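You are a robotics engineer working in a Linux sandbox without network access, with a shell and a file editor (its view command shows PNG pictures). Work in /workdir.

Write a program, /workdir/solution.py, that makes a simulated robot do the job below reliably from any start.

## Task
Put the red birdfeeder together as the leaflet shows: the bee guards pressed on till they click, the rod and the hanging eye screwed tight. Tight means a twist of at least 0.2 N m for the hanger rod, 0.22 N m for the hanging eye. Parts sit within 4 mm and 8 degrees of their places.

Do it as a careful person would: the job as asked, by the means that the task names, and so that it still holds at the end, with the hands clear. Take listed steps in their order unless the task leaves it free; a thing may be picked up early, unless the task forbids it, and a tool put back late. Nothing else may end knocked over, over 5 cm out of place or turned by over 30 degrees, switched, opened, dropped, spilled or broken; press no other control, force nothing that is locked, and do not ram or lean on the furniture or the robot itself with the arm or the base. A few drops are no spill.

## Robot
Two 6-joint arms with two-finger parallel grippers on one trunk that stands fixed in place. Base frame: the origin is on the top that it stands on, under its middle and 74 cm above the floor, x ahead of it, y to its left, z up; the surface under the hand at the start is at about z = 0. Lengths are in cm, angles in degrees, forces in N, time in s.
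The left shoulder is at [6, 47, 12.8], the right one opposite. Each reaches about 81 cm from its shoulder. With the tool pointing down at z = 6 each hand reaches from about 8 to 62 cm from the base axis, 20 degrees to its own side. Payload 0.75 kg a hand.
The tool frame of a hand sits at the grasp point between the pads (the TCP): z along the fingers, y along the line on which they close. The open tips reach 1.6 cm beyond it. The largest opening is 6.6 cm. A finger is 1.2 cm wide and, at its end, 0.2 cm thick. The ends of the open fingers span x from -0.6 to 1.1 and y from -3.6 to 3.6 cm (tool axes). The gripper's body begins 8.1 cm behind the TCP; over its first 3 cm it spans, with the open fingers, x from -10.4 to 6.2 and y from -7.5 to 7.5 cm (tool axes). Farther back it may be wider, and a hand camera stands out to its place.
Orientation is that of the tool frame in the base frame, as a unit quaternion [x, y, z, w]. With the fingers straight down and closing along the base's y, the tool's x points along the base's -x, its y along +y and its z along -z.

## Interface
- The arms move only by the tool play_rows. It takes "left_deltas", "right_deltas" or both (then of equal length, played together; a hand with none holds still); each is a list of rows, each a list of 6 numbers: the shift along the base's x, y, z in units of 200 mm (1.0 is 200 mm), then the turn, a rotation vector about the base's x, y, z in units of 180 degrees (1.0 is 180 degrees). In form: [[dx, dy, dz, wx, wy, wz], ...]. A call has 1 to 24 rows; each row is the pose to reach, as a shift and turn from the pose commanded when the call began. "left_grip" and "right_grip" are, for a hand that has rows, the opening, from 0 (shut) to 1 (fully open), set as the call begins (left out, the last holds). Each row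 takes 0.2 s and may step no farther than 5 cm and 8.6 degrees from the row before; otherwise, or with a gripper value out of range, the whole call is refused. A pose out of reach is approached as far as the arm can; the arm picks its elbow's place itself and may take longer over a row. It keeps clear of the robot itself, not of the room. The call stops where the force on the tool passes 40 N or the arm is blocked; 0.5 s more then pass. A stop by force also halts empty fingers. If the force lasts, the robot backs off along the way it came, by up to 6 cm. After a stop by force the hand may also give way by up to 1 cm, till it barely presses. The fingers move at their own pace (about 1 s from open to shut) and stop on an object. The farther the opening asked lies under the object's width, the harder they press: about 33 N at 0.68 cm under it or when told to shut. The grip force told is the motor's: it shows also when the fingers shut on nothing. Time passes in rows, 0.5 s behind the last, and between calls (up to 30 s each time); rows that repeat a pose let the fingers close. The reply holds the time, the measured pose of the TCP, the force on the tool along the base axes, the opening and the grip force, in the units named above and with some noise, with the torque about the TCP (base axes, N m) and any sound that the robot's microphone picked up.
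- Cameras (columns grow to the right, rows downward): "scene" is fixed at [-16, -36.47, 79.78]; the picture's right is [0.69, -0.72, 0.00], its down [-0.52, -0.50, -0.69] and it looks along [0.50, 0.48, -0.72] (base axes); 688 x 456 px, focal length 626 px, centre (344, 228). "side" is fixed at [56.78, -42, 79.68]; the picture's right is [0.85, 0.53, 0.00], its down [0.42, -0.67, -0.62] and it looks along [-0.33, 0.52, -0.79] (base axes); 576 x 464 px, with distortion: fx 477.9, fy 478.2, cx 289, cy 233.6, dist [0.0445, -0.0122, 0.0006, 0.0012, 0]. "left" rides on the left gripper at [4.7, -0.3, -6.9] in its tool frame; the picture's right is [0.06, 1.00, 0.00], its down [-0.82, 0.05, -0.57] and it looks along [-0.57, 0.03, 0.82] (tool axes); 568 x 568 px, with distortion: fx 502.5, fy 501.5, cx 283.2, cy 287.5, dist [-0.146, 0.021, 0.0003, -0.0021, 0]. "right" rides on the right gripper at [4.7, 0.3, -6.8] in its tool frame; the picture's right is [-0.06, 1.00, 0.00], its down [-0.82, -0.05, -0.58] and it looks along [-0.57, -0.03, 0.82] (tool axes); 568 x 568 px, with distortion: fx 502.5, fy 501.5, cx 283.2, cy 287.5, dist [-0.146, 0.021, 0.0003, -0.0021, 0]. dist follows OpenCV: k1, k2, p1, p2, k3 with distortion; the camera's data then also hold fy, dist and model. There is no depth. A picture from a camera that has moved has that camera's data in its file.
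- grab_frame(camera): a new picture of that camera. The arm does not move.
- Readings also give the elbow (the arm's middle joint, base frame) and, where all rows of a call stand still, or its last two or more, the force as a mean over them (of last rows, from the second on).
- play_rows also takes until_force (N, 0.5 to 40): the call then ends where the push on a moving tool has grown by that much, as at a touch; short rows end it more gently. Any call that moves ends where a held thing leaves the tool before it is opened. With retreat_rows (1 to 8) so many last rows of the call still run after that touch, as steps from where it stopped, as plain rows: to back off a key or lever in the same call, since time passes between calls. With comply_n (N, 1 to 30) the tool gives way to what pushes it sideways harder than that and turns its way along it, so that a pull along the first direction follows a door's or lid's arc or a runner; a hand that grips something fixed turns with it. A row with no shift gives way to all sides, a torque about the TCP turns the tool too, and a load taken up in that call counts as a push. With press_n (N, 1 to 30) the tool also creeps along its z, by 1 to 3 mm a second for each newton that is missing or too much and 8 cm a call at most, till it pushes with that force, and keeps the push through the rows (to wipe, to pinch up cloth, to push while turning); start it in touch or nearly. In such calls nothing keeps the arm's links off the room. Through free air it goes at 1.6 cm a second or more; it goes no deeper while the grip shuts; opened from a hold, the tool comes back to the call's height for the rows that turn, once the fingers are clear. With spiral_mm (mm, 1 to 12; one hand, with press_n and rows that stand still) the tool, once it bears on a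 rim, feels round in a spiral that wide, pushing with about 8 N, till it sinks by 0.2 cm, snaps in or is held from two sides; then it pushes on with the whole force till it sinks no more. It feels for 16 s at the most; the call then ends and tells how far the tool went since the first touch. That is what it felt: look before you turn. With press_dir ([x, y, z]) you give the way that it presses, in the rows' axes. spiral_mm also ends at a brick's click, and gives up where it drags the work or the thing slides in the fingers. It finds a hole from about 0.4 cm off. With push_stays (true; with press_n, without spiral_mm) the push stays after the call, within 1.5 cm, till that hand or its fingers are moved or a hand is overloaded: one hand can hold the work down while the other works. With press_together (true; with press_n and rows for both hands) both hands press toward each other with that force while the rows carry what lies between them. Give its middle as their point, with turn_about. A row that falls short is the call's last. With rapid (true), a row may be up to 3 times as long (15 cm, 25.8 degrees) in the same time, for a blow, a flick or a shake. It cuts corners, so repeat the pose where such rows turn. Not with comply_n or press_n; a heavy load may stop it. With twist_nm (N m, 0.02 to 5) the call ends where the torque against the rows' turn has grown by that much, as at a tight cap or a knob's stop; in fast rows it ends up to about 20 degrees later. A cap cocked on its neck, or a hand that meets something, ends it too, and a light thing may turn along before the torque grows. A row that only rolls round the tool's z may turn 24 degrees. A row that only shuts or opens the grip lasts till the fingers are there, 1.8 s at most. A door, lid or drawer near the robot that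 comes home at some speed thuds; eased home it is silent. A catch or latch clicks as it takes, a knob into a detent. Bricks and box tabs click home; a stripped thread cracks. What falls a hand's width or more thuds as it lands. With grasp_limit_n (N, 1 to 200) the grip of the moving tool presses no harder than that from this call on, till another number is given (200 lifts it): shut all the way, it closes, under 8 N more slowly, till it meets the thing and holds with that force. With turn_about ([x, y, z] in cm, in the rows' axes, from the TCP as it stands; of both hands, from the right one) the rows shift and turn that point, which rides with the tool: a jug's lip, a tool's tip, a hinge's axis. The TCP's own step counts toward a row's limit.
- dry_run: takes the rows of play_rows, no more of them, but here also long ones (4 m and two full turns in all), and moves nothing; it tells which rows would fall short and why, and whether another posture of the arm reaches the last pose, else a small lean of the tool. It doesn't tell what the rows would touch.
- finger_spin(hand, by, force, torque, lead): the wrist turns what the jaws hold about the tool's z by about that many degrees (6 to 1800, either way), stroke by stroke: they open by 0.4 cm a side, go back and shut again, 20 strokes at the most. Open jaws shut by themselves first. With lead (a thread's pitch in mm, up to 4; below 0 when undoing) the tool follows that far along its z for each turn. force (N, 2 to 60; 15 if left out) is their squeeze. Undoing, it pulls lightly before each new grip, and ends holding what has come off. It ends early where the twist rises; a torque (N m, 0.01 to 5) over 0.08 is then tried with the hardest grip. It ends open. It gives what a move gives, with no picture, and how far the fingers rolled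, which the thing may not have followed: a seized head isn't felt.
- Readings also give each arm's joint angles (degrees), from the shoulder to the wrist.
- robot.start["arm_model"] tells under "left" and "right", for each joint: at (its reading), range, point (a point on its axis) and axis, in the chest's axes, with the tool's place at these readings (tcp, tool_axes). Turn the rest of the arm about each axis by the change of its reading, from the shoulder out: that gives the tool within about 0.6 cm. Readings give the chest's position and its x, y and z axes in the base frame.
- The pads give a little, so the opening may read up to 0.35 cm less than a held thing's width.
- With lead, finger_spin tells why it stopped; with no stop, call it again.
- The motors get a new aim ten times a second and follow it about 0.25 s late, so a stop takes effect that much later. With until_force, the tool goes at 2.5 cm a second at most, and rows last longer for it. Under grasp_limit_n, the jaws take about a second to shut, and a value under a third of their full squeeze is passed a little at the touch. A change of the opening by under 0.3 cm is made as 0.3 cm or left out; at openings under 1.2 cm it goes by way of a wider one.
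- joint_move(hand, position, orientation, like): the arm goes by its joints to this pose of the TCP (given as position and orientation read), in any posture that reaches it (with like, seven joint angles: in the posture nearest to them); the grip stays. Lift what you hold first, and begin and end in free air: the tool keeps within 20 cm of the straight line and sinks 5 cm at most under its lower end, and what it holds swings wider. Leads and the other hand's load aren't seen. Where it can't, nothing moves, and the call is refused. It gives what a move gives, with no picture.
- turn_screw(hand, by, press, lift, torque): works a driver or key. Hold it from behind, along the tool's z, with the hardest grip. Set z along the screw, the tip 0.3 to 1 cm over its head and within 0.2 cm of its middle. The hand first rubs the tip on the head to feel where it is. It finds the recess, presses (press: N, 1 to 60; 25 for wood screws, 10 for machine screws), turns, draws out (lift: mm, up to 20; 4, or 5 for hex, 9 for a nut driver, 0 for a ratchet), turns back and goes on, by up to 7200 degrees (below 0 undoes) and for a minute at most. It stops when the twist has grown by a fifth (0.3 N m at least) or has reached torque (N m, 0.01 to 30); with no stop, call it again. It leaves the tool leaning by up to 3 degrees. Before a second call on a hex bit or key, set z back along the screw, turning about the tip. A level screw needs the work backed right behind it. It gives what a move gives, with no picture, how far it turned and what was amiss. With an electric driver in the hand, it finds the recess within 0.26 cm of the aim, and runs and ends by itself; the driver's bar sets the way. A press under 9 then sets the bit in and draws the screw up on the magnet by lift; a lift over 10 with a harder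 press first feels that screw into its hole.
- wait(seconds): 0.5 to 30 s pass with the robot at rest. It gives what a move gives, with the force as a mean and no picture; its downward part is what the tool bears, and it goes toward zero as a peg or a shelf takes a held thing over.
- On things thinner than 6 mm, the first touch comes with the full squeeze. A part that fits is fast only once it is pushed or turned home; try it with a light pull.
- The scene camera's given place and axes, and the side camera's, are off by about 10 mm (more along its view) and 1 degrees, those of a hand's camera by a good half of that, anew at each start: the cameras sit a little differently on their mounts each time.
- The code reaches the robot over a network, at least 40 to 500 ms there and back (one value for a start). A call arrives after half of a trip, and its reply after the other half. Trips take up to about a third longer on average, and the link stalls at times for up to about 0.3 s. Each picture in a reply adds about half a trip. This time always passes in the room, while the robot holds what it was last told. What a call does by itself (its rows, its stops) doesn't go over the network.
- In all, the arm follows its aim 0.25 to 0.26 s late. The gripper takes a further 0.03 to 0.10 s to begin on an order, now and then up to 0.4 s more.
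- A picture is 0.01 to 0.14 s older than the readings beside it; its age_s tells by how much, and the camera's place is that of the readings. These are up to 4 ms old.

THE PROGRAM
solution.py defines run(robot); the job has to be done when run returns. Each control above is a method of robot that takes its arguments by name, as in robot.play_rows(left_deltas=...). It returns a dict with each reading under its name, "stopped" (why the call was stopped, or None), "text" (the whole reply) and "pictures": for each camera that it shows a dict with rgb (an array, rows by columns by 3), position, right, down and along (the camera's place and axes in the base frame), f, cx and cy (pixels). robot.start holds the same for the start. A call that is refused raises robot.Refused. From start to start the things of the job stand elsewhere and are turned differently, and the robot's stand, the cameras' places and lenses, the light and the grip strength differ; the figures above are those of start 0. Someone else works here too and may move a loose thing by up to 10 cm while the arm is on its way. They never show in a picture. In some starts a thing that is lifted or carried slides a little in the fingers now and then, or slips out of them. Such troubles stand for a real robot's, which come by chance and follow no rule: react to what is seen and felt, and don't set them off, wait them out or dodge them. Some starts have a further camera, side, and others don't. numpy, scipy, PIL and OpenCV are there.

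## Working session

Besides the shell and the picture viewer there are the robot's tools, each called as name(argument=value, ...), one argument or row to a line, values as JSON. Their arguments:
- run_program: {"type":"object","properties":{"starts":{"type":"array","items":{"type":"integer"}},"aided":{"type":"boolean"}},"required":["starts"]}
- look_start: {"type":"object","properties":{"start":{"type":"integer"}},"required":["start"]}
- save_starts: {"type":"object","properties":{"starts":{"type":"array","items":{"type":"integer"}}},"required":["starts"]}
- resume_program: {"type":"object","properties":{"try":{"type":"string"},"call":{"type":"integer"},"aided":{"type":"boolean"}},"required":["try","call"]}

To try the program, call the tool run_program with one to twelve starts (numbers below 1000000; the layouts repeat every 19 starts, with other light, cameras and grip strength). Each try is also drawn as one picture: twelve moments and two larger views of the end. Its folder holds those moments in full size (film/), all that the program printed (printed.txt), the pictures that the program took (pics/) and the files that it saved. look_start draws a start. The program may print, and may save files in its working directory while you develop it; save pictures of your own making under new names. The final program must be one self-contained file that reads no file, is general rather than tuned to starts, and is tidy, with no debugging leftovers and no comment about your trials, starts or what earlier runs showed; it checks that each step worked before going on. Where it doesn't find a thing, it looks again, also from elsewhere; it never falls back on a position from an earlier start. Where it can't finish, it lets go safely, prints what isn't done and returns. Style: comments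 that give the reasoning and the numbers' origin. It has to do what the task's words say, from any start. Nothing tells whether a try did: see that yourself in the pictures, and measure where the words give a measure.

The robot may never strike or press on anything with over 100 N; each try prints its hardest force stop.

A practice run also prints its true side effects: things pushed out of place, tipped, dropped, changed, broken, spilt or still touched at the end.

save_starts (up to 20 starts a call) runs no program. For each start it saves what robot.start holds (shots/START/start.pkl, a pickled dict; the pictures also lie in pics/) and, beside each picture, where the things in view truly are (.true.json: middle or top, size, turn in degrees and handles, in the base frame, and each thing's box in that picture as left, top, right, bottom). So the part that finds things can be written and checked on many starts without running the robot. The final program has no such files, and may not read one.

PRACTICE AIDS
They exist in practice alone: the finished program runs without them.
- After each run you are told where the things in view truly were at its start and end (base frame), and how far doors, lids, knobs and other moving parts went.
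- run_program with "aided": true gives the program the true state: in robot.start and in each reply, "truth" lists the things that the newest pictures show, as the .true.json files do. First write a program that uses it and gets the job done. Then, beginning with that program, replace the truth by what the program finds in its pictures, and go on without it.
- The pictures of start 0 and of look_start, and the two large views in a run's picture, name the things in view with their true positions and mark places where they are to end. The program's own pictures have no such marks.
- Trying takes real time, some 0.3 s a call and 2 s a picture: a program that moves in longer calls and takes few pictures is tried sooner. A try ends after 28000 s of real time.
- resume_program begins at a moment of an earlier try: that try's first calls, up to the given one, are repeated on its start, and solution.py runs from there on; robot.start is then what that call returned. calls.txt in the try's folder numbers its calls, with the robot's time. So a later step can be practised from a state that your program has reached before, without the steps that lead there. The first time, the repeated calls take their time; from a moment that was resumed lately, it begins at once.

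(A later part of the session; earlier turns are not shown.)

```bash
cd /workdir; cat src/30_shot.py src/40_find.py
```

```text
# --------------------------------------------------------------- the pictures

class Shot:
    """A picture from a hand's camera, placed with the arm's present calibration."""

    def __init__(self, arm, picture):
        self.arm = arm
        self.focal = np.array([picture["f"], picture.get("fy", picture["f"])])
        self.middle = np.array([picture["cx"], picture["cy"]], float)
        self.dist = np.array(picture.get("dist", np.zeros(5)), float)
        self.read_c, self.read_R = camera_of(picture)
        # An arm creeps a little after its move, so the picture holds the freshest reading of the tool.
        arm.read_R = self.read_R @ arm.camera[1].T
        arm.read_p = self.read_c - arm.read_R @ arm.camera[0]
        self.read_tool = arm.read_p, arm.read_R
        self.joints = arm.chain(arm.q)[2:]
        # The table is grey and fills most of the view: dividing by its colour takes out
        # the camera's brightness and cast, and leaves the table at about 1.
        rgb = picture["rgb"].astype(np.float32)
        some = rgb[::4, ::4].reshape(-1, 3)
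        grey = some[(some.min(1) > 0.7 * some.max(1)) & (some.max(1) > 80)]
        self.rgb = rgb / (np.median(grey, 0) if len(grey) > 200 else np.float32(150))
        self.tints = {}
        self.place()

    def tint(self, colour):
        if colour not in self.tints:
            self.tints[colour] = tint(self.rgb, colour)
        return self.tints[colour]

    def posed(self, errors):
        """The camera's place and axes under the given errors of its arm."""
        return self.arm.corrected(self.joints, self.read_c + self.read_R @ errors[11:14],
                                  self.read_R @ turn(errors[14:]), errors)

    def place(self):
        self.c, self.R = self.posed(self.arm.errors)
        self.tool = self.arm.corrected(self.joints, *self.read_tool, self.arm.errors)

    def project(self, points):
        """Pixels of points of the base frame; far outside the picture where there are none."""
        X = (np.asarray(points, float) - self.c) @ self.R
        depth = np.maximum(X[..., 2], 0.1)
        x, y = X[..., 0] / depth, X[..., 1] / depth
        k1, k2, p1, p2, k3 = self.dist
        r = np.minimum(x * x + y * y, 1.3)      # beyond this the lens formula folds back
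        gain = 1 + r * (k1 + r * (k2 + r * k3))
        bent = np.stack([x * gain + 2 * p1 * x * y + p2 * (r + 2 * x * x),
                         y * gain + p1 * (r + 2 * y * y) + 2 * p2 * x * y], -1)
        return np.where((r < 1.3)[..., None], bent * self.focal + self.middle, -999.0)

    def rays(self, pixels):
        """Lines of sight in the camera's own axes, with a depth of 1."""
        K = np.array([[self.focal[0], 0, self.middle[0]], [0, self.focal[1], self.middle[1]], [0, 0, 1]])
        flat = cv2.undistortPointsIter(np.array(pixels, float).reshape(-1, 1, 2), K, self.dist,
                                       None, None, (3, 30, 1e-9)).reshape(-1, 2)
        return np.c_[flat, np.ones(len(flat))]

    def on_level(self, pixels, z):
        sight = self.rays(pixels) @ self.R.T
        return self.c + sight * (z - self.c[2]) / np.minimum(sight[:, 2:], -0.05)

    def read(self, pixels, image=None):
        pixels = np.asarray(pixels, np.float32)
        return cv2.remap(self.rgb if image is None else image, pixels[..., 0], pixels[..., 1],
                         cv2.INTER_LINEAR, borderMode=cv2.BORDER_CONSTANT, borderValue=0)

    def from_above(self, low, high, z, step, image=None):
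        """The level z as a map: rows run along x and columns along y."""
        x, y = np.meshgrid(np.arange(low[0], high[0], step), np.arange(low[1], high[1], step), indexing="ij")
        return self.read(self.project(np.stack([x, y, np.full_like(x, z)], -1)), image)


# ------------------------------------------------------------- finding things

def circle(r, z, n=32):
    angles = np.arange(n) * 2 * np.pi / n
    return np.c_[r * np.cos(angles), r * np.sin(angles), np.full(n, z)]


def drum(r, low, high):
    return np.r_[circle(r, low), circle(r, high)]


def hoop(r, thickness, n=24):
    """A level ring of round wire about the origin, in convex pieces."""
    cuts = [np.array([(r + x) * spoke + y * UP for x, y, _ in circle(thickness / 2, 0, 8)])
            for spoke in circle(1, 0, n)]
    return [np.r_[cuts[k - 1], cuts[k]] for k in range(n)]


def laid(shape, middle, z, dip=0):
    """A shape laid on its side: its top points along x and dips, and its axis' point at middle lies z high."""
    return [(piece - middle * UP)[:, [2, 0, 1]] @ turn([0, dip, 0]).T + z * UP for piece in shape]


def tint(rgb, name):
    """How much each pixel looks like the named colour, from 0 to 1."""
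    r, g, b = rgb[..., 0], rgb[..., 1], rgb[..., 2]
    if name == "red":
        return ramp((r - np.maximum(g, b)) / (r + 0.1), 0.15, 0.5)
    if name == "yellow":        # guards and brass
        return ramp((g - b) / (g + 0.1), 0.12, 0.45) * ramp(r / (g + 0.01), 0.8, 0.95) * ramp(g / (r + 0.01), 0.35, 0.5)
    if name == "green":
        return ramp((g - np.maximum(r, b)) / (g + 0.1), 0.05, 0.3)
    if name == "white":
        return ramp(rgb.min(-1), 0.5, 0.75) * ramp(rgb.min(-1) / (rgb.max(-1) + 0.01), 0.6, 0.75)
    if name == "black":
        # On a logarithmic scale it stands out as well in the hand's own shadow as in the light.
        return ramp(np.log(rgb.max(-1) + 0.02), -0.1, -1.3) * ramp(np.ptp(rgb, axis=-1) / (rgb.max(-1) + 0.1), 0.45, 0.25)
    if name == "edge":
        rgb = cv2.GaussianBlur(rgb, (0, 0), 1)
        return ramp(cv2.morphologyEx(rgb, cv2.MORPH_GRADIENT, np.ones((5, 5))).max(-1) / (rgb.max(-1) + 0.1), 0.04, 0.25)
    return 1 - (r + g) / 2      # "dim", and not clipped, so that a hole's edge stays where it is


def islands(image):
    """An image without the patches that run out of it, as the black fingers and arms do."""
    labels = cv2.connectedComponents((image > 0.5).astype(np.uint8))[1]
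    edge = np.r_[labels[0], labels[-1], labels[:, 0], labels[:, -1]]
    return image * ~np.isin(labels, np.r_[0, edge])


def summit(three):
    """Where the parabola through three neighbours peaks."""
    return float(np.clip((three[2] - three[0]) / max(4 * three[1] - 2 * three[0] - 2 * three[2], 1e-9), -1, 1))


def match(shot, image, shape, place, reach, band=0.15, nested=False):
    """Slide the outline of a shape (convex pieces about place) over an image, by reach at most.

    Gives the place where the image steps most across the outline, and that step. Only a
    narrow band along the outline counts, so a finger that hides a piece of it does no harm.
    Of nested pieces, each is a step further in than the one before.
    """
    shape = [piece for piece in shape if shot.project(place + piece).min() > -900]
    if not shape:
        return place, 0.0
    points, cuts = np.concatenate(shape), np.cumsum([len(piece) for piece in shape])[:-1]
    middle = points.mean(0)
    for _ in range(2):
        corners = shot.project(place + points)
        if corners.min() < -900:
            return place, 0.0
        scale = shot.focal[0] / ((place + middle - shot.c) @ shot.R[:, 2])
        blur, play = max(band * scale, 1.3), int(reach * scale) + 2
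        low = np.floor(corners.min(0) - 2.5 * blur)
        size = (np.ceil(corners.max(0) + 2.5 * blur) - low + 1).astype(int)
        fine = np.zeros(size[::-1] * 3, np.uint8)
        for k, piece in enumerate(np.split(np.rint(((corners - low) * 3 + 1) * 16).astype(np.int32), cuts), 1):
            cv2.fillConvexPoly(fine, cv2.convexHull(piece), 255 * k / len(shape) if nested else 255, cv2.LINE_8, 4)
        mask = cv2.resize(fine, tuple(size), interpolation=cv2.INTER_AREA).astype(np.float32) / 255
        kernel = cv2.GaussianBlur(mask, (0, 0), blur / 3) - cv2.GaussianBlur(mask, (0, 0), blur)
        window = cv2.getRectSubPix(image, tuple(size + 2 * play), tuple(low + (size - 1) / 2))
        steps = cv2.matchTemplate(window, kernel / (kernel * mask).sum(), cv2.TM_CCORR)
        row, column = np.array(np.unravel_index(steps[1:-1, 1:-1].argmax(), (2 * play - 1,) * 2)) + 1
        shift = np.array([column + summit(steps[row, column - 1:column + 2]),
                          row + summit(steps[row - 1:row + 2, column])]) - play
        place = shot.on_level(shot.project(place + middle) + shift, place[2] + middle[2])[0] - middle
        reach = min(reach, band)
    return place, float(steps[row, column])


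def cupped(shot, place):
    """How much a thin bright rim stands out round a flower: from close by, 0.02 or more unless it is upturned."""
    rings = np.array([circle(r, 1.3, 48) for r in np.arange(1.1, 2.01, 0.04)])
    light = 1 - shot.read(shot.project(place + rings), shot.tint("dim"))
    return (light[3:-3] - np.maximum(light[:-6], light[6:])).max(0).mean() / light.mean()


# The stretch of table that the two arms can work on, and the cell size of maps of it.
LOW, HIGH, CELL = np.array([-4.0, -56.0]), np.array([68.0, 64.0]), 0.25


@dataclass(eq=False)
class Kind:
    """A kind of part. Heights count from its foot."""
    name: str
    colour: str
    probe: tuple            # points that have its colour, and the share of them that has to show it
    body: tuple = None      # its outline in convex pieces, and the least step of colour across that
    hole: tuple = None      # its bore's radius and height, and the radius of the plain rim
    others: tuple = ()      # other outlines that it may show instead
    close: list = None      # the nested outlines to go by between the fingers
    mark: tuple = None      # what gives it away from afar: a colour, inner and outer radius, height
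    radius: float = 0.0
    height: float = 0.0
    grip: tuple = (0, 0)    # where it is gripped: how far along its yaw, and how high
    pad: tuple = (0.3, 0, 1.2)      # the point of the tool that goes there: the pads' middle, near the tips
    width: float = 0.0      # the opening that is then read
    wider: float = 2.2      # and how much more the fingers open to pass
    round: bool = True
    rights: tuple = None    # if it has fallen: what a quarter turn makes of it, and how far back and up the new foot is

    @property
    def opening(self):
        return min(self.width + self.wider, 6.6)

    def shows(self, shot, place, yaw=0.0):
        points, share = self.probe
        pixels = shot.project(place + points @ turn([0, 0, yaw]).T)
        return shot.read(pixels[None], shot.tint(self.colour)).mean() / share

    def find(self, shot):
        """All parts of this kind that a picture shows on the table."""
        colour, inner, outer, z = self.mark
        n = int((outer + 0.7) / CELL)
        far = np.hypot(*np.mgrid[-n:n + 1, -n:n + 1]) * CELL
        mark = (far >= inner) & (far <= outer)
        around = ~mark & (far >= inner - 0.7) & (far <= outer + 0.7)
        image, enough = (islands(shot.tint(colour)), 0.25) if colour == "black" else (shot.tint(colour), 0.15)
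        votes = cv2.filter2D(shot.from_above(LOW, HIGH, z, CELL, image), -1, mark / mark.sum() - around / around.sum())
        peaks = np.argwhere((votes > enough) & (votes >= cv2.dilate(votes, np.ones((2 * n + 1,) * 2))))
        parts = []
        for guess in np.c_[LOW + peaks * CELL, np.zeros(len(peaks))]:
            # Seen flatter than 35 degrees, things hide their own holes and lie too far off to measure.
            if apart(guess, shot.c) < 1.43 * shot.c[2] and self.shows(shot, guess) > 0.6:
                part = self.measure(shot, guess, 0.7 if self.round else 2.0)
                if part and all(apart(part.place, other.place) > 1 for other in parts):
                    parts.append(part)
        return parts

    def outline(self, shot, place, reach, yaw, close=False):
        """Fit the outline; where the part isn't round, in finer and finer turns about yaw."""
        sweeps = [[0]] if self.round else [range(0, 360, 20)] * (yaw is None) + [(-14, -7, 0, 7, 14), (-3, 0, 3)]
        shapes, yaw = [self.close] if close else [self.body[0], *self.others], yaw or 0.0
        for sweep in sweeps:
            fits = [(*match(shot, shot.tint(self.colour), [piece @ turn([0, 0, yaw + by]).T for piece in shape],
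                            place, reach, nested=close), yaw + by) for by in sweep for shape in shapes]
            place, step, yaw = max(fits, key=lambda fit: fit[1])
            reach = 0.4
        return place, step, yaw

    def measure(self, shot, guess, reach, yaw=None, held=False):
        """The part whose foot lies within about reach of guess, or None.

        The fingers hide much of a held part's outline and shade it, so less is asked of it.
        Its hole shows whatever lies below, so any edge there counts, dark or bright.
        """
        place, fit, strict = np.array(guess, float), 1.0, 0.4 if held else 1.0
        if held and self.hole and not self.close:
            r, z, _ = self.hole
            place, step = match(shot, shot.tint("edge"), [piece + z * UP for piece in hoop(r, 0.09)], place, reach, 0.12)
            DBG.append((self.name, 'held', step))
            return Part(self, place) if step > 0.45 else None
        if self.body:
            place, fit, yaw = self.outline(shot, place, reach, yaw, held and bool(self.close))
            DBG.append((self.name, 'body', fit))
            if fit < strict * self.body[1]:
                return None
            reach = 0.25
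        if self.hole and not held:
            r, z, rim = self.hole
            place, step = match(shot, shot.tint("dim"), [circle(r, z)], place, reach, band=min(0.12, r * 0.6))
            around = shot.project(place + circle(rim, z))[None]
            light, finger = 1 - shot.read(around, shot.tint("dim")), shot.read(around, shot.tint("black")).mean() > 0.5
            DBG.append((self.name, 'hole', step / max(np.median(light), 0.01), light.min() / max(np.median(light), 0.01)))
            if step < 0.33 * np.median(light) or light.min() < 0.7 * np.median(light) or finger:
                return None
            fit += step
        if self is UPTURNED_FLOWER and not held:
            DBG.append((self.name, 'cup', cupped(shot, place)))
            if np.linalg.norm(place - shot.c) > 19 or cupped(shot, place) > 0.012:
                return None
            fit += 1
        DBG.append((self.name, 'probe', self.shows(shot, place, yaw or 0.0)))
        return Part(self, place, yaw or 0.0, fit) if self.shows(shot, place, yaw or 0.0) > strict else None

DBG = []

@dataclass(eq=False)
class Part:
    kind: Kind
    place: np.ndarray       # the middle of its foot
    yaw: float = 0.0
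    fit: float = 1.0        # the steps of colour across its outline and its hole's edge
    sightings: int = 1      # none where it has gone missing


# The parts' sizes were measured in close-ups of the hand cameras.
DISH = Kind("dish", "red", (circle(9.55, 1.8), 0.3), body=([piece + 1.8 * UP for piece in hoop(9.55, 0.7)], 0.25),
            mark=("red", 9.25, 9.85, 1.8), radius=10.0, height=6.9, grip=(0, 3.8), width=1.15)
COVER = Kind("cover", "red", (np.r_[circle(2.5, 1.2), circle(4, 1.2)], 0.5), hole=(0.66, 2.9, 1.1),
             mark=("dim", 0, 0.66, 2.9), radius=7.45, height=2.9, grip=(0, 2.1), width=2.9)
FLOWER = Kind("flower", "white", (circle(0.9, 0.95), 0.9), hole=(0.44, 0.85, 0.75),
              mark=("dim", 0, 0.44, 0.85), radius=1.75, height=1.3, grip=(0, 0.8), width=3.25)
GUARD_BODY = [np.r_[drum(0.73, 0, 1.4), circle(0.5, 1.73)]]
GUARD = Kind("bee guard", "yellow", (circle(0.4, 1.73), 0.35), hole=(0.18, 1.73, 0.38), body=(GUARD_BODY, 0.6), close=GUARD_BODY,
             mark=("yellow", 0, 0.8, 0.9), radius=0.75, height=1.73, grip=(0, 1.2), width=1.35)
# The rod's knurled base mirrors what is around it, the face on top of that doesn't.
ROD = Kind("rod", "yellow", (np.r_[circle(1, 2.2, 8), circle(0.6, 7.2, 8)], 0.6), close=[drum(1.3, 0, 2.08), circle(1.32, 2.08)],
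           body=([drum(1.3, 0, 2.2), drum(0.4, 2.2, 6.8), drum(0.9, 6.8, 7.2), drum(0.3, 7.2, 11.0)], 0.4),
           mark=("yellow", 0, 1.4, 1.1), radius=1.35, height=11.0, grip=(0, 3.4), width=0.72, wider=3.9)
# It is carried by its shaft, so low that the collar clears the fingers, but only the knurl takes the
# twist. The tips just get there, with the rod's top 0.4 cm short of the palm. What is screwed has to
# lie on the wrist's axis.
KNURL = replace(ROD, grip=(0, 2.1), pad=(0, 0, 1.2), width=2.55, wider=2.2)
MOAT = Kind("moat", "green", (circle(2.1, 2.4), 0.6), hole=(0.36, 2.6, 0.58),
            body=([np.r_[circle(2.2, 0), circle(2.45, 2.4)]], 0.3),
            mark=("green", 0, 2.5, 1.3), radius=2.5, height=2.6, grip=(0, 1.8), width=4.85)
# The eye is a barrel with a ring on top. Its yaw is the way that the ring spans, or points as it lies.
EYE_BODY = [drum(1.28, 0, 1.9)] + [piece @ turn([90, 0, 0]) + 3.4 * UP for piece in hoop(1.37, 0.6, 16)]
EYE = Kind("eye", "black", (circle(0.8, 1.9), 0.55), body=(EYE_BODY, 0.42), mark=("black", 0, 1.4, 1.0),
           radius=1.7, height=5.1, grip=(0, 0.9), pad=(0, 0, 1.2), width=2.45, round=False)
LYING_EYE = Kind("eye", "black", (circle(0.7, 1.25) - [0.8, 0, 0], 0.4), body=(laid(EYE_BODY, 2.55, 1.25), 0.35),
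                 mark=("black", 0, 1.6, 1.25), radius=2.7, height=2.6, grip=(-1.4, 1.05), pad=(0.3, 0, 0.9),
                 width=2.45, round=False, rights=(EYE, 2.55, 1.25))

# How else a part may lie once it has slipped from the fingers.
ASIDE = dict(hole=None, close=None, round=False)
ROLLED_EYE = replace(LYING_EYE, others=[laid([piece @ turn([0, 0, roll]) for piece in EYE_BODY], 2.55, 1.25)
                                        for roll in range(30, 180, 30)])
LYING_GUARD = replace(GUARD, probe=(circle(0.5, 1.2), 0.6), body=(laid(GUARD_BODY, 0.86, 0.73), 0.6), radius=1.1,
                      grip=(0.25, 0.65), rights=(GUARD, 0.86, 0.73), **ASIDE)
UPTURNED_GUARD = replace(GUARD, probe=(circle(0.58, 1.73), 0.6), body=(laid(GUARD_BODY, 0.86, 0.86, 90), 0.6),
                         hole=(0.43, 1.73, 0.6), close=None, grip=(0, 1.0), rights=(LYING_GUARD, 0.73, 0.86))
LYING_ROD = replace(ROD, probe=(circle(0.7, 2.2), 0.3), body=(laid(ROD.body[0], 1.1, 1.4, 4.5), 0.4), radius=3.0, height=2.8,
                    grip=(2.3, 1.1), wider=2.2, rights=(ROD, 1.1, 1.5), **ASIDE)
LYING_MOAT = replace(MOAT, probe=(circle(0.9, 4.2), 0.6), body=(laid(MOAT.body[0], 1.2, 2.3, -6), 0.3), mark=("green", 0, 1.8, 2.3),
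                     height=4.8, grip=(0.3, 2.2), width=4.7, rights=(MOAT, 1.2, 2.2), **ASIDE)
UPTURNED_MOAT = replace(MOAT, body=(laid(MOAT.body[0], 1.3, 1.3, 90), 0.3), probe=(circle(1.8, 2.6), 0.6),
                        grip=(0, 1.4), width=4.7, rights=(LYING_MOAT, 2.35, 1.3))
# Stood on its edge, a flower falls onto its heavier foot.
UPTURNED_FLOWER = replace(FLOWER, hole=(0.44, 1.3, 0.75), grip=(0, 0.6), rights=(FLOWER, 1.7, 0.4))
OTHER_POSES = [EYE, ROLLED_EYE, LYING_GUARD, UPTURNED_GUARD, LYING_ROD, LYING_MOAT, UPTURNED_MOAT, UPTURNED_FLOWER]

# What the parts go onto. Their heights count from the table.
POST = Kind("post", "yellow", (circle(0.1, 6.55), 0.3), body=([drum(0.6, 2.35, 5.35), drum(0.3, 5.35, 6.85)], 0.3), height=6.85)
STUD = Kind("stud", "yellow", POST.probe, body=([circle(0.6, 5.35), drum(0.3, 5.35, 6.85)], 0.3), height=6.85)
# A peg is known by its black port: neither the red cover nor a held flower's white edge has any of that.
PEG = Kind("peg", "black", (circle(0.05, 5.55), 0.3), body=([circle(0.16, 5.55)], 0.2), height=5.55)
ROD_TOP = Kind("rod's top", "yellow", (circle(0.1, 16), 0.3), body=([drum(0.9, 12.3, 12.7), drum(0.3, 12.7, 16.5)], 0.3), height=16.5)
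ROD_TIP = Kind("rod's tip", "yellow", ROD_TOP.probe, body=([drum(0.3, 15.3, 16.5)], 0.3), height=16.5)
```

```bash
cd /workdir; cat src/50_calibrate.py src/60_room.py
```

```text
# ------------------------------------------------------------ self-calibration

# The inner corners of the open fingertips on the camera's side, in the tool frame.
CORNERS = np.array([[0.82, -3.33, 1.6], [0.82, 3.33, 1.6]])


def fingertips(shots):
    """Lines of sight to the two corners. The fingers are what stays dark in the pictures of a hand."""
    light = np.sort([shot.rgb.mean(-1) for shot in shots], 0)[-2]
    dark = cv2.resize(light, None, fx=3, fy=3, interpolation=cv2.INTER_LINEAR) < 0.7
    labels = cv2.connectedComponents(dark.astype(np.uint8))[1]
    corners = []
    for inward, edge in ((1, labels[:, 15]), (-1, labels[:, -15])):
        rows, columns = np.nonzero(labels == np.bincount(edge[edge > 0], minlength=1).argmax())
        best = (inward * columns - rows).argmax()
        corners.append((np.array([columns[best], rows[best]]) - 1) / 3)
    return shots[0].rays(corners)


def settle(misfit, x, rounds=3):
    """Least squares for unknowns of size about 1, in which pairs that fit badly lose their weight."""
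    for _ in range(rounds):
        r = misfit(x).ravel()
        J = np.array([(misfit(x + 1e-3 * e).ravel() - r) / 1e-3 for e in np.eye(len(x))]).T
        step = np.zeros(len(x))
        for _ in range(10):
            weight = np.repeat(1 / (1 + ((r + J @ step).reshape(-1, 2) ** 2).sum(1) / 4), 2)
            step = -np.linalg.solve(J.T * weight @ J + np.eye(len(x)), J.T * weight @ r + x)
        x = x + step
    return x


def calibrate(arms, shots, gates):
    """Find the errors of both arms under which all pictures agree.

    A part's height is known, so each sighting gives a place. Sightings of one kind that lie
    within a gate of each other are taken for the same part, and the gate narrows step by step.
    The fingertips tie each camera to its tool. Gives, for each arm, how many of its sightings
    are borne out by another picture.
    """
    kinds = [DISH, COVER, FLOWER, GUARD, MOAT]
    levels = np.array([kind.hole[1] if kind.hole else kind.mark[3] for kind in kinds])
    found = [(i, k, *((part.place + levels[k] * UP - shot.c) @ shot.R))
             for i, shot in enumerate(shots) for k, kind in enumerate(kinds) for part in kind.find(shot)]
    if not found:
        return np.zeros(len(arms), int)
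    found = np.array(found)
    picture, kind, sight = found[:, 0].astype(int), found[:, 1].astype(int), found[:, 2:]
    owner = np.array([arms.index(shot.arm) for shot in shots])
    tips = [fingertips([shot for shot in shots if shot.arm is arm]) for arm in arms]
    # A pixel covers more of the table the farther off it is; the dish's thin ring is the least sure.
    doubt = (sight[:, 2] / 30) ** 1.5 * np.where(kind == 0, 2.5, 1)

    def places(x):
        errors = x.reshape(len(arms), -1) * LIKELY
        c, R = map(np.array, zip(*[shot.posed(errors[a]) for shot, a in zip(shots, owner)]))
        way = np.einsum("nij,nj->ni", R[picture], sight)
        return (c[picture] + way * ((levels[kind] - c[picture, 2]) / way[:, 2])[:, None])[:, :2]

    def gaps(x):
        at = places(x)
        same = (kind[:, None] == kind) & (picture[:, None] != picture)
        return np.where(same, np.linalg.norm(at[:, None] - at, axis=2), np.inf)

    def misfit(x):
        at = places(x)
        misses = [(at[a] - at[b]) / np.hypot(doubt[a], doubt[b])[:, None] / (gate / 7)]
        for arm, seen, errors in zip(arms, tips, x.reshape(len(arms), -1) * LIKELY):
            corners = ((CORNERS - arm.camera[0]) @ arm.camera[1] - errors[11:14]) @ turn(errors[14:])
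            misses.append((corners / corners[:, 2:] - seen)[:, :2] * 10 / (gate / 10))
        return np.concatenate(misses)

    x = np.concatenate([arm.errors / LIKELY for arm in arms])
    for gate in gates:
        a, b = np.nonzero(np.triu(gaps(x) < gate))
        x = settle(misfit, x, 2)
    for arm, errors in zip(arms, x.reshape(len(arms), -1) * LIKELY):
        arm.errors = errors
    for shot in shots:
        shot.place()
    return np.bincount(owner[picture[gaps(x).min(1) < 0.15]], minlength=len(arms))


# ------------------------------------------------------------ room for the hands

# The ways to hold the hand that are tried, by lean and yaw.
LEANS, YAWS = np.arange(-24, 25, 8), np.arange(0, 360, 15)
AXES = np.array([[tool_axes(yaw, lean) for yaw in YAWS] for lean in LEANS])
# The hand's underside as points of the tool frame, each with the radius that it stands for:
# the box that the robot's description gives for the body, the camera, and the wrist.
BODY = np.array([(x, y, -8.1, 2.0) for x in np.linspace(-8.4, 4.2, 5) for y in np.linspace(-5.5, 5.5, 5)]
                + [(4.7, 0, -5.5, 1.5), (5, 0, -14, 4), (-5, 0, -14, 4), (4, 0, -21, 4), (-4, 0, -21, 4)])
MAST = 3.0      # the radius of the scene camera's mast, which rises at the origin and leans back


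def hand(opening, load=None):
    fingers = [(0.25, side * (opening / 2 + out), z, r) for side in (-1, 1)
               for out, z, r in ((0.3, 1.6, 0.6), (0.3, -1, 1.0), (0.9, -4.5, 1.7))]
    foot = [(0, 0, load.pad[2] + load.grip[1], load.radius)] if load else []
    return np.r_[BODY, fingers + foot]


def grasp(kind, R):
    """From where a part stands to the TCP that grips it. Leaning tips dip, so they are set higher."""
    return (kind.grip[1] + 0.4 * abs(R[..., 2, :1])) * UP - R @ kind.pad


def hover(kind, R):
    """From that grip back along the fingers, till the tips are well over the part."""
    return -R[..., 2] * max(5.0, kind.height + 2.8 - kind.grip[1] - kind.pad[2])


class Room:
    """What stands where, and which poses and ways that leaves to the hands."""

    def __init__(self, arms):
        self.parts = []             # the dish, and whatever is still loose
        self.top = DISH.height      # how tall the feeder has grown
        self.tried = []             # the arm, place and axes of each grip so far
        # The robot's own body, with the margin that it keeps from it as found by dry runs:
        # the walls are to be gone round, the feet may be passed over.
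        self.walls = [(x, 0, MAST, 80) for x in (0, -4, -8)]
        self.walls += [(*arm.shoulder[:2], r, h) for arm in arms for r, h in ((12.5, 10), (7, 16))]
        self.feet = [(0, 0, 5.4, 4)]
        self.bare = np.zeros(np.rint((HIGH - LOW) / CELL).astype(int), np.uint8)        # table seen with nothing on it
        self.clutter = np.zeros(self.bare.shape, np.float32)        # how high other things may stand

    def chart(self, shots):
        """Mark where pictures show the bare table, and reckon with other things everywhere else.

        They are taken as 7 cm high. What runs on to the far edge is a leaflet, which leans
        back at 60 degrees and is 27 cm high.
        """
        def morph(image, how, size):
            return cv2.morphologyEx(image, how, np.ones((int(size / CELL) + 1,) * 2, np.uint8))

        for shot in shots:
            rgb = shot.from_above(LOW, HIGH, 0, CELL)
            light = rgb.mean(-1)
            grey = (np.ptp(rgb, axis=-1) < 0.12 * light) & (light > 0.65) & (light < 1.12)
            self.bare |= morph(cv2.medianBlur(grey.astype(np.uint8), 7), cv2.MORPH_OPEN, 2.5)
        for part in self.parts:
            row, column = self.cells(part.place)
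            cv2.circle(self.bare, (int(column), int(row)), int((part.kind.radius + 1) / CELL), 1, -1)
        taken = morph(1 - self.bare, cv2.MORPH_OPEN, 3)
        leaflet = np.minimum.accumulate(morph(taken, cv2.MORPH_CLOSE, 4)[::-1])[::-1]
        height = np.where(leaflet, np.minimum(1.73 * CELL * leaflet.cumsum(0), 27), 7 * taken)
        self.clutter = morph(height.astype(np.float32), cv2.MORPH_DILATE, 6)        # to 3 cm around

    def cells(self, points):
        cells = np.clip(np.rint((points[..., :2] - LOW) / CELL).astype(int), 0, np.array(self.bare.shape) - 1)
        return cells[..., 0], cells[..., 1]

    def things(self, without=()):
        """What stands on the table as upright cylinders: x, y, radius and height."""
        rows = list(self.feet)
        for part in self.parts:
            if part not in without:
                sizes = [(part.kind.radius, part.kind.height)]
                if part.kind is DISH:       # the perch ring, the cover with its guards, and the middle
                    sizes = [(DISH.radius, 2.7), (COVER.radius, 6.4), (MOAT.radius, self.top)]
                rows += [(*part.place[:2], r, h) for r, h in sizes]
        return rows

    def trespass(self, points):
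        """How far the points of a hand dip into what may stand there."""
        return np.maximum(self.clutter[self.cells(points)] - points[..., 2], 0).max(-1)

    def cost(self, arm, p, R, shape, without=()):
        """How unwelcome these poses are to a hand of this shape: about 1 is fine, infinite is impossible."""
        cost = arm.awkward(p, R)
        can = np.isfinite(cost)
        points = p[can][:, None] + shape[:, :3] @ np.broadcast_to(R, p.shape + (3,))[can].transpose(0, 2, 1)
        gap = np.full(len(points), np.inf)
        for x, y, r, h in self.things(without) + self.walls:
            side = np.hypot(points[..., 0] - x, points[..., 1] - y) - r - shape[:, 3]
            gap = np.minimum(gap, np.maximum(side, points[..., 2] - h).min(-1))
        dip = self.trespass(points[:, :len(BODY)] - UP)       # a little is within the chart's margins
        cost[can] += np.where(gap > 0, 2 * ramp(gap, 1.5, 0) ** 2, np.inf) + 0.6 * dip * (1 + dip)
        return cost

    def holds(self, arm, kind, spots, without, axes=AXES):
        """The cost of gripping a part, or of letting it go, by spot, lean and yaw. The tall rod allows no lean."""
        p, shape = spots[:, None, None] + grasp(kind, axes), hand(kind.opening)
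        cost = np.maximum(self.cost(arm, p, axes, shape, without), self.cost(arm, p + hover(kind, axes), axes, shape, without))
        if axes is AXES:
            cost += np.where(abs(LEANS) <= (0 if kind is ROD else 24), abs(LEANS) / 20, np.inf)[:, None]
        return cost

    def grips(self, arm, part, axes=AXES):
        """The cost of gripping a part where it is, by lean and yaw."""
        fits = part.kind.round | (abs(wrap(YAWS - part.yaw, 180 if axes is AXES else 360)) <= 7.5)
        cost = np.where(fits, self.holds(arm, part.kind, part.place[None], [part], axes)[0], np.inf)
        for other, place, R in self.tried:      # where a grip has failed, one that differs by over 25 degrees is better
            if other is arm and apart(place, part.place) < 1:
                cost += 1.5 * ((axes * R).sum((-1, -2)) > 1 + 2 * np.cos(np.radians(25)))
        return cost

    def free(self, radius, without, gap=1.0, step=2.0):
        """Spots of the bare table where there is room for something of this radius."""
        spots = np.mgrid[LOW[0]:HIGH[0]:step, LOW[1]:HIGH[1]:step, :1].reshape(3, -1).T
        room = self.trespass(spots[:, None] + circle(radius, 0)) == 0
        for x, y, r, _ in self.things(without) + self.walls:
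            room &= np.hypot(spots[:, 0] - x, spots[:, 1] - y) > r + radius + gap
        return spots[room]

    def way(self, arm, goal):
        """The straight line to a pose, bent round the robot's body and lifted over things just as far as needed.

        A load goes slower and low, so that it would not fall far.
        """
        def spread(need):       # a detour is complete one step early, and grows by 2.5 cm a step
            steps = abs(np.arange(len(need))[:, None] - np.arange(len(need)))
            return np.maximum(need - 2.5 * np.maximum(steps - 1, 0), 0).max(1)

        shape, stride = hand(max(arm.width, 4.0)), 4.2
        if arm.load:
            shape, stride = np.r_[hand(arm.width, arm.load.kind), [(*arm.held, arm.load.kind.radius)]], 2.6
        p, R = map(np.array, zip(arm.pose(), *arm.line(arm.pose(), goal, stride)))
        outward = (p - arm.shoulder) * [1, 1, 0]        # from 21 cm on, the hand may turn as it likes
        p += unit(outward) * np.maximum(21 - np.linalg.norm(outward, axis=1, keepdims=True), 0)
        points, radii = p[:, None] + shape[:, :3] @ R.transpose(0, 2, 1), shape[:, 3]
        across = (MAST + radii + 1.5) ** 2 - points[..., 1] ** 2
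        ahead = spread(np.where(across > 0, np.sqrt(abs(across)) - points[..., 0], 0).max(1))
        points[..., 0] += ahead[:, None]
        need = self.trespass(points - UP)
        for x, y, r, h in self.things():
            near = np.hypot(points[..., 0] - x, points[..., 1] - y) < r + radii + 1.5
            need = np.maximum(need, np.where(near, h + 1.2 - points[..., 2], 0).max(1))
        p += np.c_[ahead, np.zeros(len(p)), spread(need)]
        return [(arm.within_reach(a, b), b) for a, b in zip(p, R)] + [goal]
```

```bash
cd /workdir; cat src/70_hands.py
```

```text
# ------------------------------------------------------- looking and carrying

# The first look round, for either arm: bearing from its shoulder toward the other arm, distance and
# height of the TCP, and the hand's roll and lean. The views overlap and differ in every joint, as
# the calibration needs, and stay above the tallest loose part. The first is also the arm's rest.
VIEWS = [(5, 30, 25, 0, -10), (22, 21, 24, 70, -10), (40, 45, 20, 100, 0), (35, 35, 24, 0, -14),
         (62, 46, 20, -70, 0), (64, 50, 19, -160, -18), (57, 34, 25, 0, -15), (78, 31, 22, 0, -5)]
MORE_VIEWS = [(28, 38, 22, -60, -10), (48, 26, 23, 50, -15), (50, 44, 21, 30, -20), (68, 38, 22, 110, -10)]
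# Where to look for what is missing; one picture shows some 12 cm to all sides.
SPOTS = [np.array([x, y, 0.0]) for x in (10, 24, 38, 52) for y in range(-36, 55, 15) if x > 10 or abs(y) < 38]
# A lying part is taken with the hand leaning one way, and stood up by leaning it the other way.
# The body stays 2 cm over the table in both; the part rights itself by the last 5 degrees.
TILTED, RAISED = (np.array([[tool_axes(yaw, lean) for yaw in YAWS]]) for lean in (-32, 53))


def view(arm, way, far, z, roll, lean):
    inward = -np.sign(arm.shoulder[1])
    return at_height(arm.shoulder + far * heading(inward * way), z), tool_axes(inward * (way + roll), lean)


class Hands:
    """Both arms at the table: they find, pick up, carry and put down. One works while the other rests."""

    def __init__(self, robot):
        self.arms = [Arm(robot, side) for side in ("left", "right")]
        self.room = Room(self.arms)
        self.busy = None
        self.kinds = [DISH, COVER, FLOWER, GUARD, ROD, MOAT, LYING_EYE]
        self.loose = {kind.name: 5 if kind in (FLOWER, GUARD) else 1 for kind in self.kinds}     # what should be there

    def travel(self, arm, p, R, opening=None):
        if self.busy not in (None, arm):
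            self.rest(self.busy)
        self.busy = arm
        if arm.follow(self.room.way(arm, (p, R)), opening)["stopped"]:
            raise Trouble(f"the {arm.side} arm was stopped on its way")

    def rest(self, arm):
        self.travel(arm, *view(arm, *VIEWS[0]), 6.6)
        self.busy = None

    def nearest(self, spot):
        return min(self.arms, key=lambda arm: apart(arm.shoulder, spot))

    def known(self, kind):
        return [part for part in self.room.parts if part.kind.name == kind.name and part.sightings]

    def expect(self, kind):
        """From now on, reckon with all the ways in which a part of this kind can lie."""
        self.kinds = self.kinds + [pose for pose in OTHER_POSES if pose.name == kind.name and pose not in self.kinds]

    def note(self, shot, about=None):
        """Take the parts that a picture shows into the room; only the one it is about may change its pose."""
        found = [part for kind in self.kinds if self.loose[kind.name] for part in kind.find(shot)]
        for part in found:
            # A part fits several of its poses a little, and what sits on the feeder seems to lie behind it.
            if any(other.kind.name == part.kind.name and other.fit > part.fit
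                   and apart(other.place, part.place) < 2 * part.kind.radius for other in found):
                continue
            seen_at = part.place + (shot.c - part.place) * 5 / shot.c[2]
            if part.kind is not DISH and any(apart(seen_at, dish.place) < COVER.radius for dish in self.known(DISH)):
                continue
            alike = [old for old in self.room.parts if old.kind.name == part.kind.name]
            same = [old for old in alike if apart(old.place, part.place) < 1.5] or [old for old in alike if not old.sightings]
            if not same:
                self.room.parts.append(part)
            elif same[0].kind is part.kind or same[0] is about or not same[0].sightings:
                part.sightings += same[0].sightings
                vars(same[0]).update(vars(part))

    def weed(self):
        """Where more parts were seen than there should be, keep the best attested."""
        for kind in self.kinds:
            for part in sorted(self.known(kind), key=lambda part: -part.sightings - part.fit)[self.loose[kind.name]:]:
                self.room.parts.remove(part)

    def survey(self):
        """Look the table over, calibrate the arms by what they saw, and find the parts."""
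        shots = []
        for arm in self.arms:
            arm.reckon()
            self.rest(arm)
        for views in (VIEWS, MORE_VIEWS):
            for arm in self.arms:
                for numbers in views:
                    self.travel(arm, *view(arm, *numbers), 6.6)
                    shots.append(arm.look())
            # The second round starts from the first one's result, and so pairs the sightings better.
            calibrate(self.arms, shots, (6, 4, 2.5, 1.5, 0.8))
            if calibrate(self.arms, shots, (0.8, 0.4, 0.2)).min() >= 12:
                break
        for shot in shots:
            self.note(shot)
        self.weed()
        self.room.chart(shots)
        for kind in self.kinds:
            self.search(kind, SPOTS[2])

    def regard(self, arm, spot, distance):
        """A picture of a spot, from as steeply above as suits the arm, and clear of the fingers."""
        sight = AXES @ unit(np.array([-0.47, 0, 1]))
        p = spot - distance * sight - AXES @ arm.camera[0]
        roll = wrap(YAWS - bearing(spot - arm.shoulder)) - arm.roll(*arm.pose())
        cost = self.room.cost(arm, p, AXES, hand(6.6)) + 6 * (1 + sight[..., 2]) + abs(roll) / 200
        if not np.isfinite(cost.min()):
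            raise Trouble("there is no room to look")
        self.travel(arm, p[least(cost)], AXES[least(cost)], 6.6)
        shot = arm.look()
        self.room.chart([shot])
        return shot

    def search(self, kind, near):
        """Look over the table, from near outward, till no part of this kind is missing."""
        def look_at(spot, distance, about=None):
            arm = self.busy if self.busy and apart(self.busy.shoulder, spot) < 58 else self.nearest(spot)
            try:
                self.note(self.regard(arm, spot, distance), about)
            except Trouble:
                pass

        before = self.known(kind)
        for spot in sorted([near, *SPOTS], key=lambda spot: apart(spot, near)):
            if len(self.known(kind)) >= self.loose[kind.name]:
                break
            self.expect(kind)
            look_at(at_height(spot, 0), 28)
            for part in [part for part in self.known(kind) if part not in before]:
                look_at(part.place + UP, 14 + part.kind.height, part)       # only a close look tells how it lies
                before.append(part)
        self.room.parts = [part for part in self.room.parts if part.sightings or part.kind.name != kind.name]
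        self.weed()

    def candidates(self, kind):
        """The known parts of a kind, and of them those that two pictures agree on, if there are any."""
        if not self.known(kind):
            self.search(kind, SPOTS[2])
        parts = self.known(kind)
        if not parts:
            raise Trouble(f"no {kind.name} is to be seen")
        return [part for part in parts if part.sightings > 1] or parts

    def pick(self, arm, part, R):
        """Grip a part, measure how it sits in the hand, and lift it."""
        kind = part.kind
        looks = POST if kind is DISH else kind       # from close by, little shows of the dish's rim
        self.room.tried.append((arm, part.place, R))
        self.travel(arm, part.place + grasp(kind, R) + hover(kind, R), R, 6.6)
        arm.reckon()
        shot = arm.look()
        self.room.chart([shot])
        seen = looks.measure(shot, part.place, 1.2, part.yaw)
        if not seen:
            part.sightings = 0
            raise Trouble(f"the {kind.name} isn't where it was")
        part.place, part.yaw = seen.place, seen.yaw
        if not kind.round:
            R = turn([0, 0, wrap(part.yaw - bearing(-R[:, 0]), 180)]) @ R
        target = part.place + kind.grip[0] * heading(part.yaw) + grasp(kind, R) + R @ kind.pad
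        arm.approach(target, kind.pad, R, 0.12, kind.opening)
        if arm.sink(kind.pad, target[2]) > 0.5:
            raise Trouble(f"the fingers don't get down to the {kind.name}")
        arm.grip(0)
        if abs(arm.width - kind.width) > 0.35:
            raise Trouble(f"the fingers didn't close on the {kind.name} as they should")
        # The part still stands on the table, so one picture tells where it is in the hand.
        seen = looks.measure(arm.look(), part.place, 0.7, part.yaw, held=True) or part
        p, now = arm.pose()
        arm.load, arm.held, arm.upright = part, (seen.place - p) @ now, R
        self.room.parts.remove(part)
        self.lift(arm, 2.0)

    def lift(self, arm, z):
        """Raise the foot of the held part straight up to z."""
        p, R = arm.pose()
        reply = arm.move(arm.within_reach(p + (z - arm.spot(arm.held)[2]) * UP, R), step=1.0)
        if reply["stopped"] or abs(arm.width - arm.load.kind.width) > 0.35:
            raise Trouble(f"the {arm.load.kind.name} didn't come along")

    def release(self, arm):
        """Let go and draw back. An arm that still leaned on the part would drop as the fingers open."""
        kind, width = arm.load.kind, arm.width
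        arm.ease()
        arm.nod(0.2, min(width + kind.wider, 6.6))
        arm.load = None
        if arm.width < width + 1.2:       # the tips have spread against something, such as a flower's cup
            arm.grip(width + 0.4)
        p, R = arm.pose()
        arm.move(p + hover(kind, R), R, step=2.0)

    def put(self, arm, spot, R, slid=0.0):
        """Put down what the hand holds, which may hang lower than it did by up to slid."""
        part = arm.load
        self.travel(arm, *arm.above(spot, arm.held, R, 2 + slid))
        # The soft arm turns 0.2 cm too far into 2 N, which stands the part squarely on the table.
        if arm.sink(arm.held, -0.2) > 1.2 + slid:
            raise Trouble(f"something is in the way under the {part.kind.name}")
        part.place = at_height(arm.spot(arm.held), 0)
        part.yaw += bearing(-R[:, 0]) - bearing(-arm.upright[:, 0])
        part.sightings = 2
        self.room.parts.append(part)
        self.release(arm)

    def put_aside(self, arm):
        """Put down what the hand holds, on the handiest free spot."""
        kind, axes = arm.load.kind, np.array([[turn([0, 0, by]) @ arm.upright for by in YAWS]])
        spots = self.room.free(kind.radius, [])
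        cost = self.room.holds(arm, kind, spots, [], axes)[:, 0]
        cost += 0.1 * np.linalg.norm(spots - arm.spot(arm.held), axis=1)[:, None]
        if not np.isfinite(cost).any():
            raise Trouble(f"there is no room to put the {kind.name} down")
        spot, yaw = least(cost)
        self.put(arm, spots[spot], axes[0, yaw], slid=min(kind.height - kind.grip[1], 3))

    def carry(self, part, onward, most=np.inf, stand=False):
        """Move a part to the free spot from which it can best go on, if that costs less than most.

        onward gives the cost of going on from spots, by spot and by the part's yaw there.
        With stand, a fallen part is given a quarter turn on the way.
        """
        kind, before, after = (part.kind.rights[0], TILTED, RAISED) if stand else (part.kind, AXES, AXES)
        spots = self.room.free(kind.radius, [part], step=1.0 if kind is DISH else 2.0)
        later = onward(spots) + 0.03 * np.linalg.norm(spots - part.place, axis=1)[:, None]
        spots, later = spots[later.min(1) < most], later[later.min(1) < most]
        # A quarter turn leaves a part lying along the hand's yaw, or the eye's ring spanning from pad to pad.
        across = 90 * (kind is EYE)
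        turned = np.rint((YAWS + np.where(stand, across, part.yaw - YAWS[:, None])) / 15).astype(int) % len(YAWS)
        plan = None
        for arm in self.arms:
            grips = self.room.grips(arm, part, before)
            if len(spots) and grips.min() < most:
                # By spot, lean, the yaw to pick it up with and the yaw to put it down with.
                cost = (grips[..., None] + self.room.holds(arm, kind, spots, [part], after)[:, :, None]
                        + later[:, None, turned])
                if cost.min() < most:
                    most, plan = cost.min(), (arm, *least(cost))
        if not plan:
            return False
        arm, spot, lean, first, second = plan
        self.pick(arm, part, before[lean, first])
        if stand:
            (_, back, up), yaw = part.kind.rights, bearing(-arm.upright[:, 0])
            arm.held = arm.held + (up * UP - back * heading(yaw)) @ arm.upright
            arm.upright = tool_axes(yaw, 53)
            part.kind, part.yaw = kind, yaw + across
            self.expect(kind)
        self.put(arm, spots[spot], after[lean, second])
        return True

    def turn_up(self, part, onward):
        """Give a fallen part a quarter turn toward upright, and leave it where it can best go on."""
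        def tilted(kind):
            return lambda spots: np.min([self.room.holds(arm, kind, spots, [part], TILTED)[:, 0] for arm in self.arms], 0)

        sure = part.kind is LYING_EYE       # the others may roll or tip as they are let go
        if part.kind.rights[0].rights:
            onward = tilted(part.kind.rights[0])
        if not self.carry(part, onward, 9, stand=True):
            self.carry(part, tilted(part.kind))     # to where the tilted hand has room for it
            if not self.carry(part, onward, stand=True):
                raise Trouble(f"there is no room to stand the {part.kind.name} up")
        if not sure:
            part.sightings = 0
            self.search(part.kind, part.place)
```

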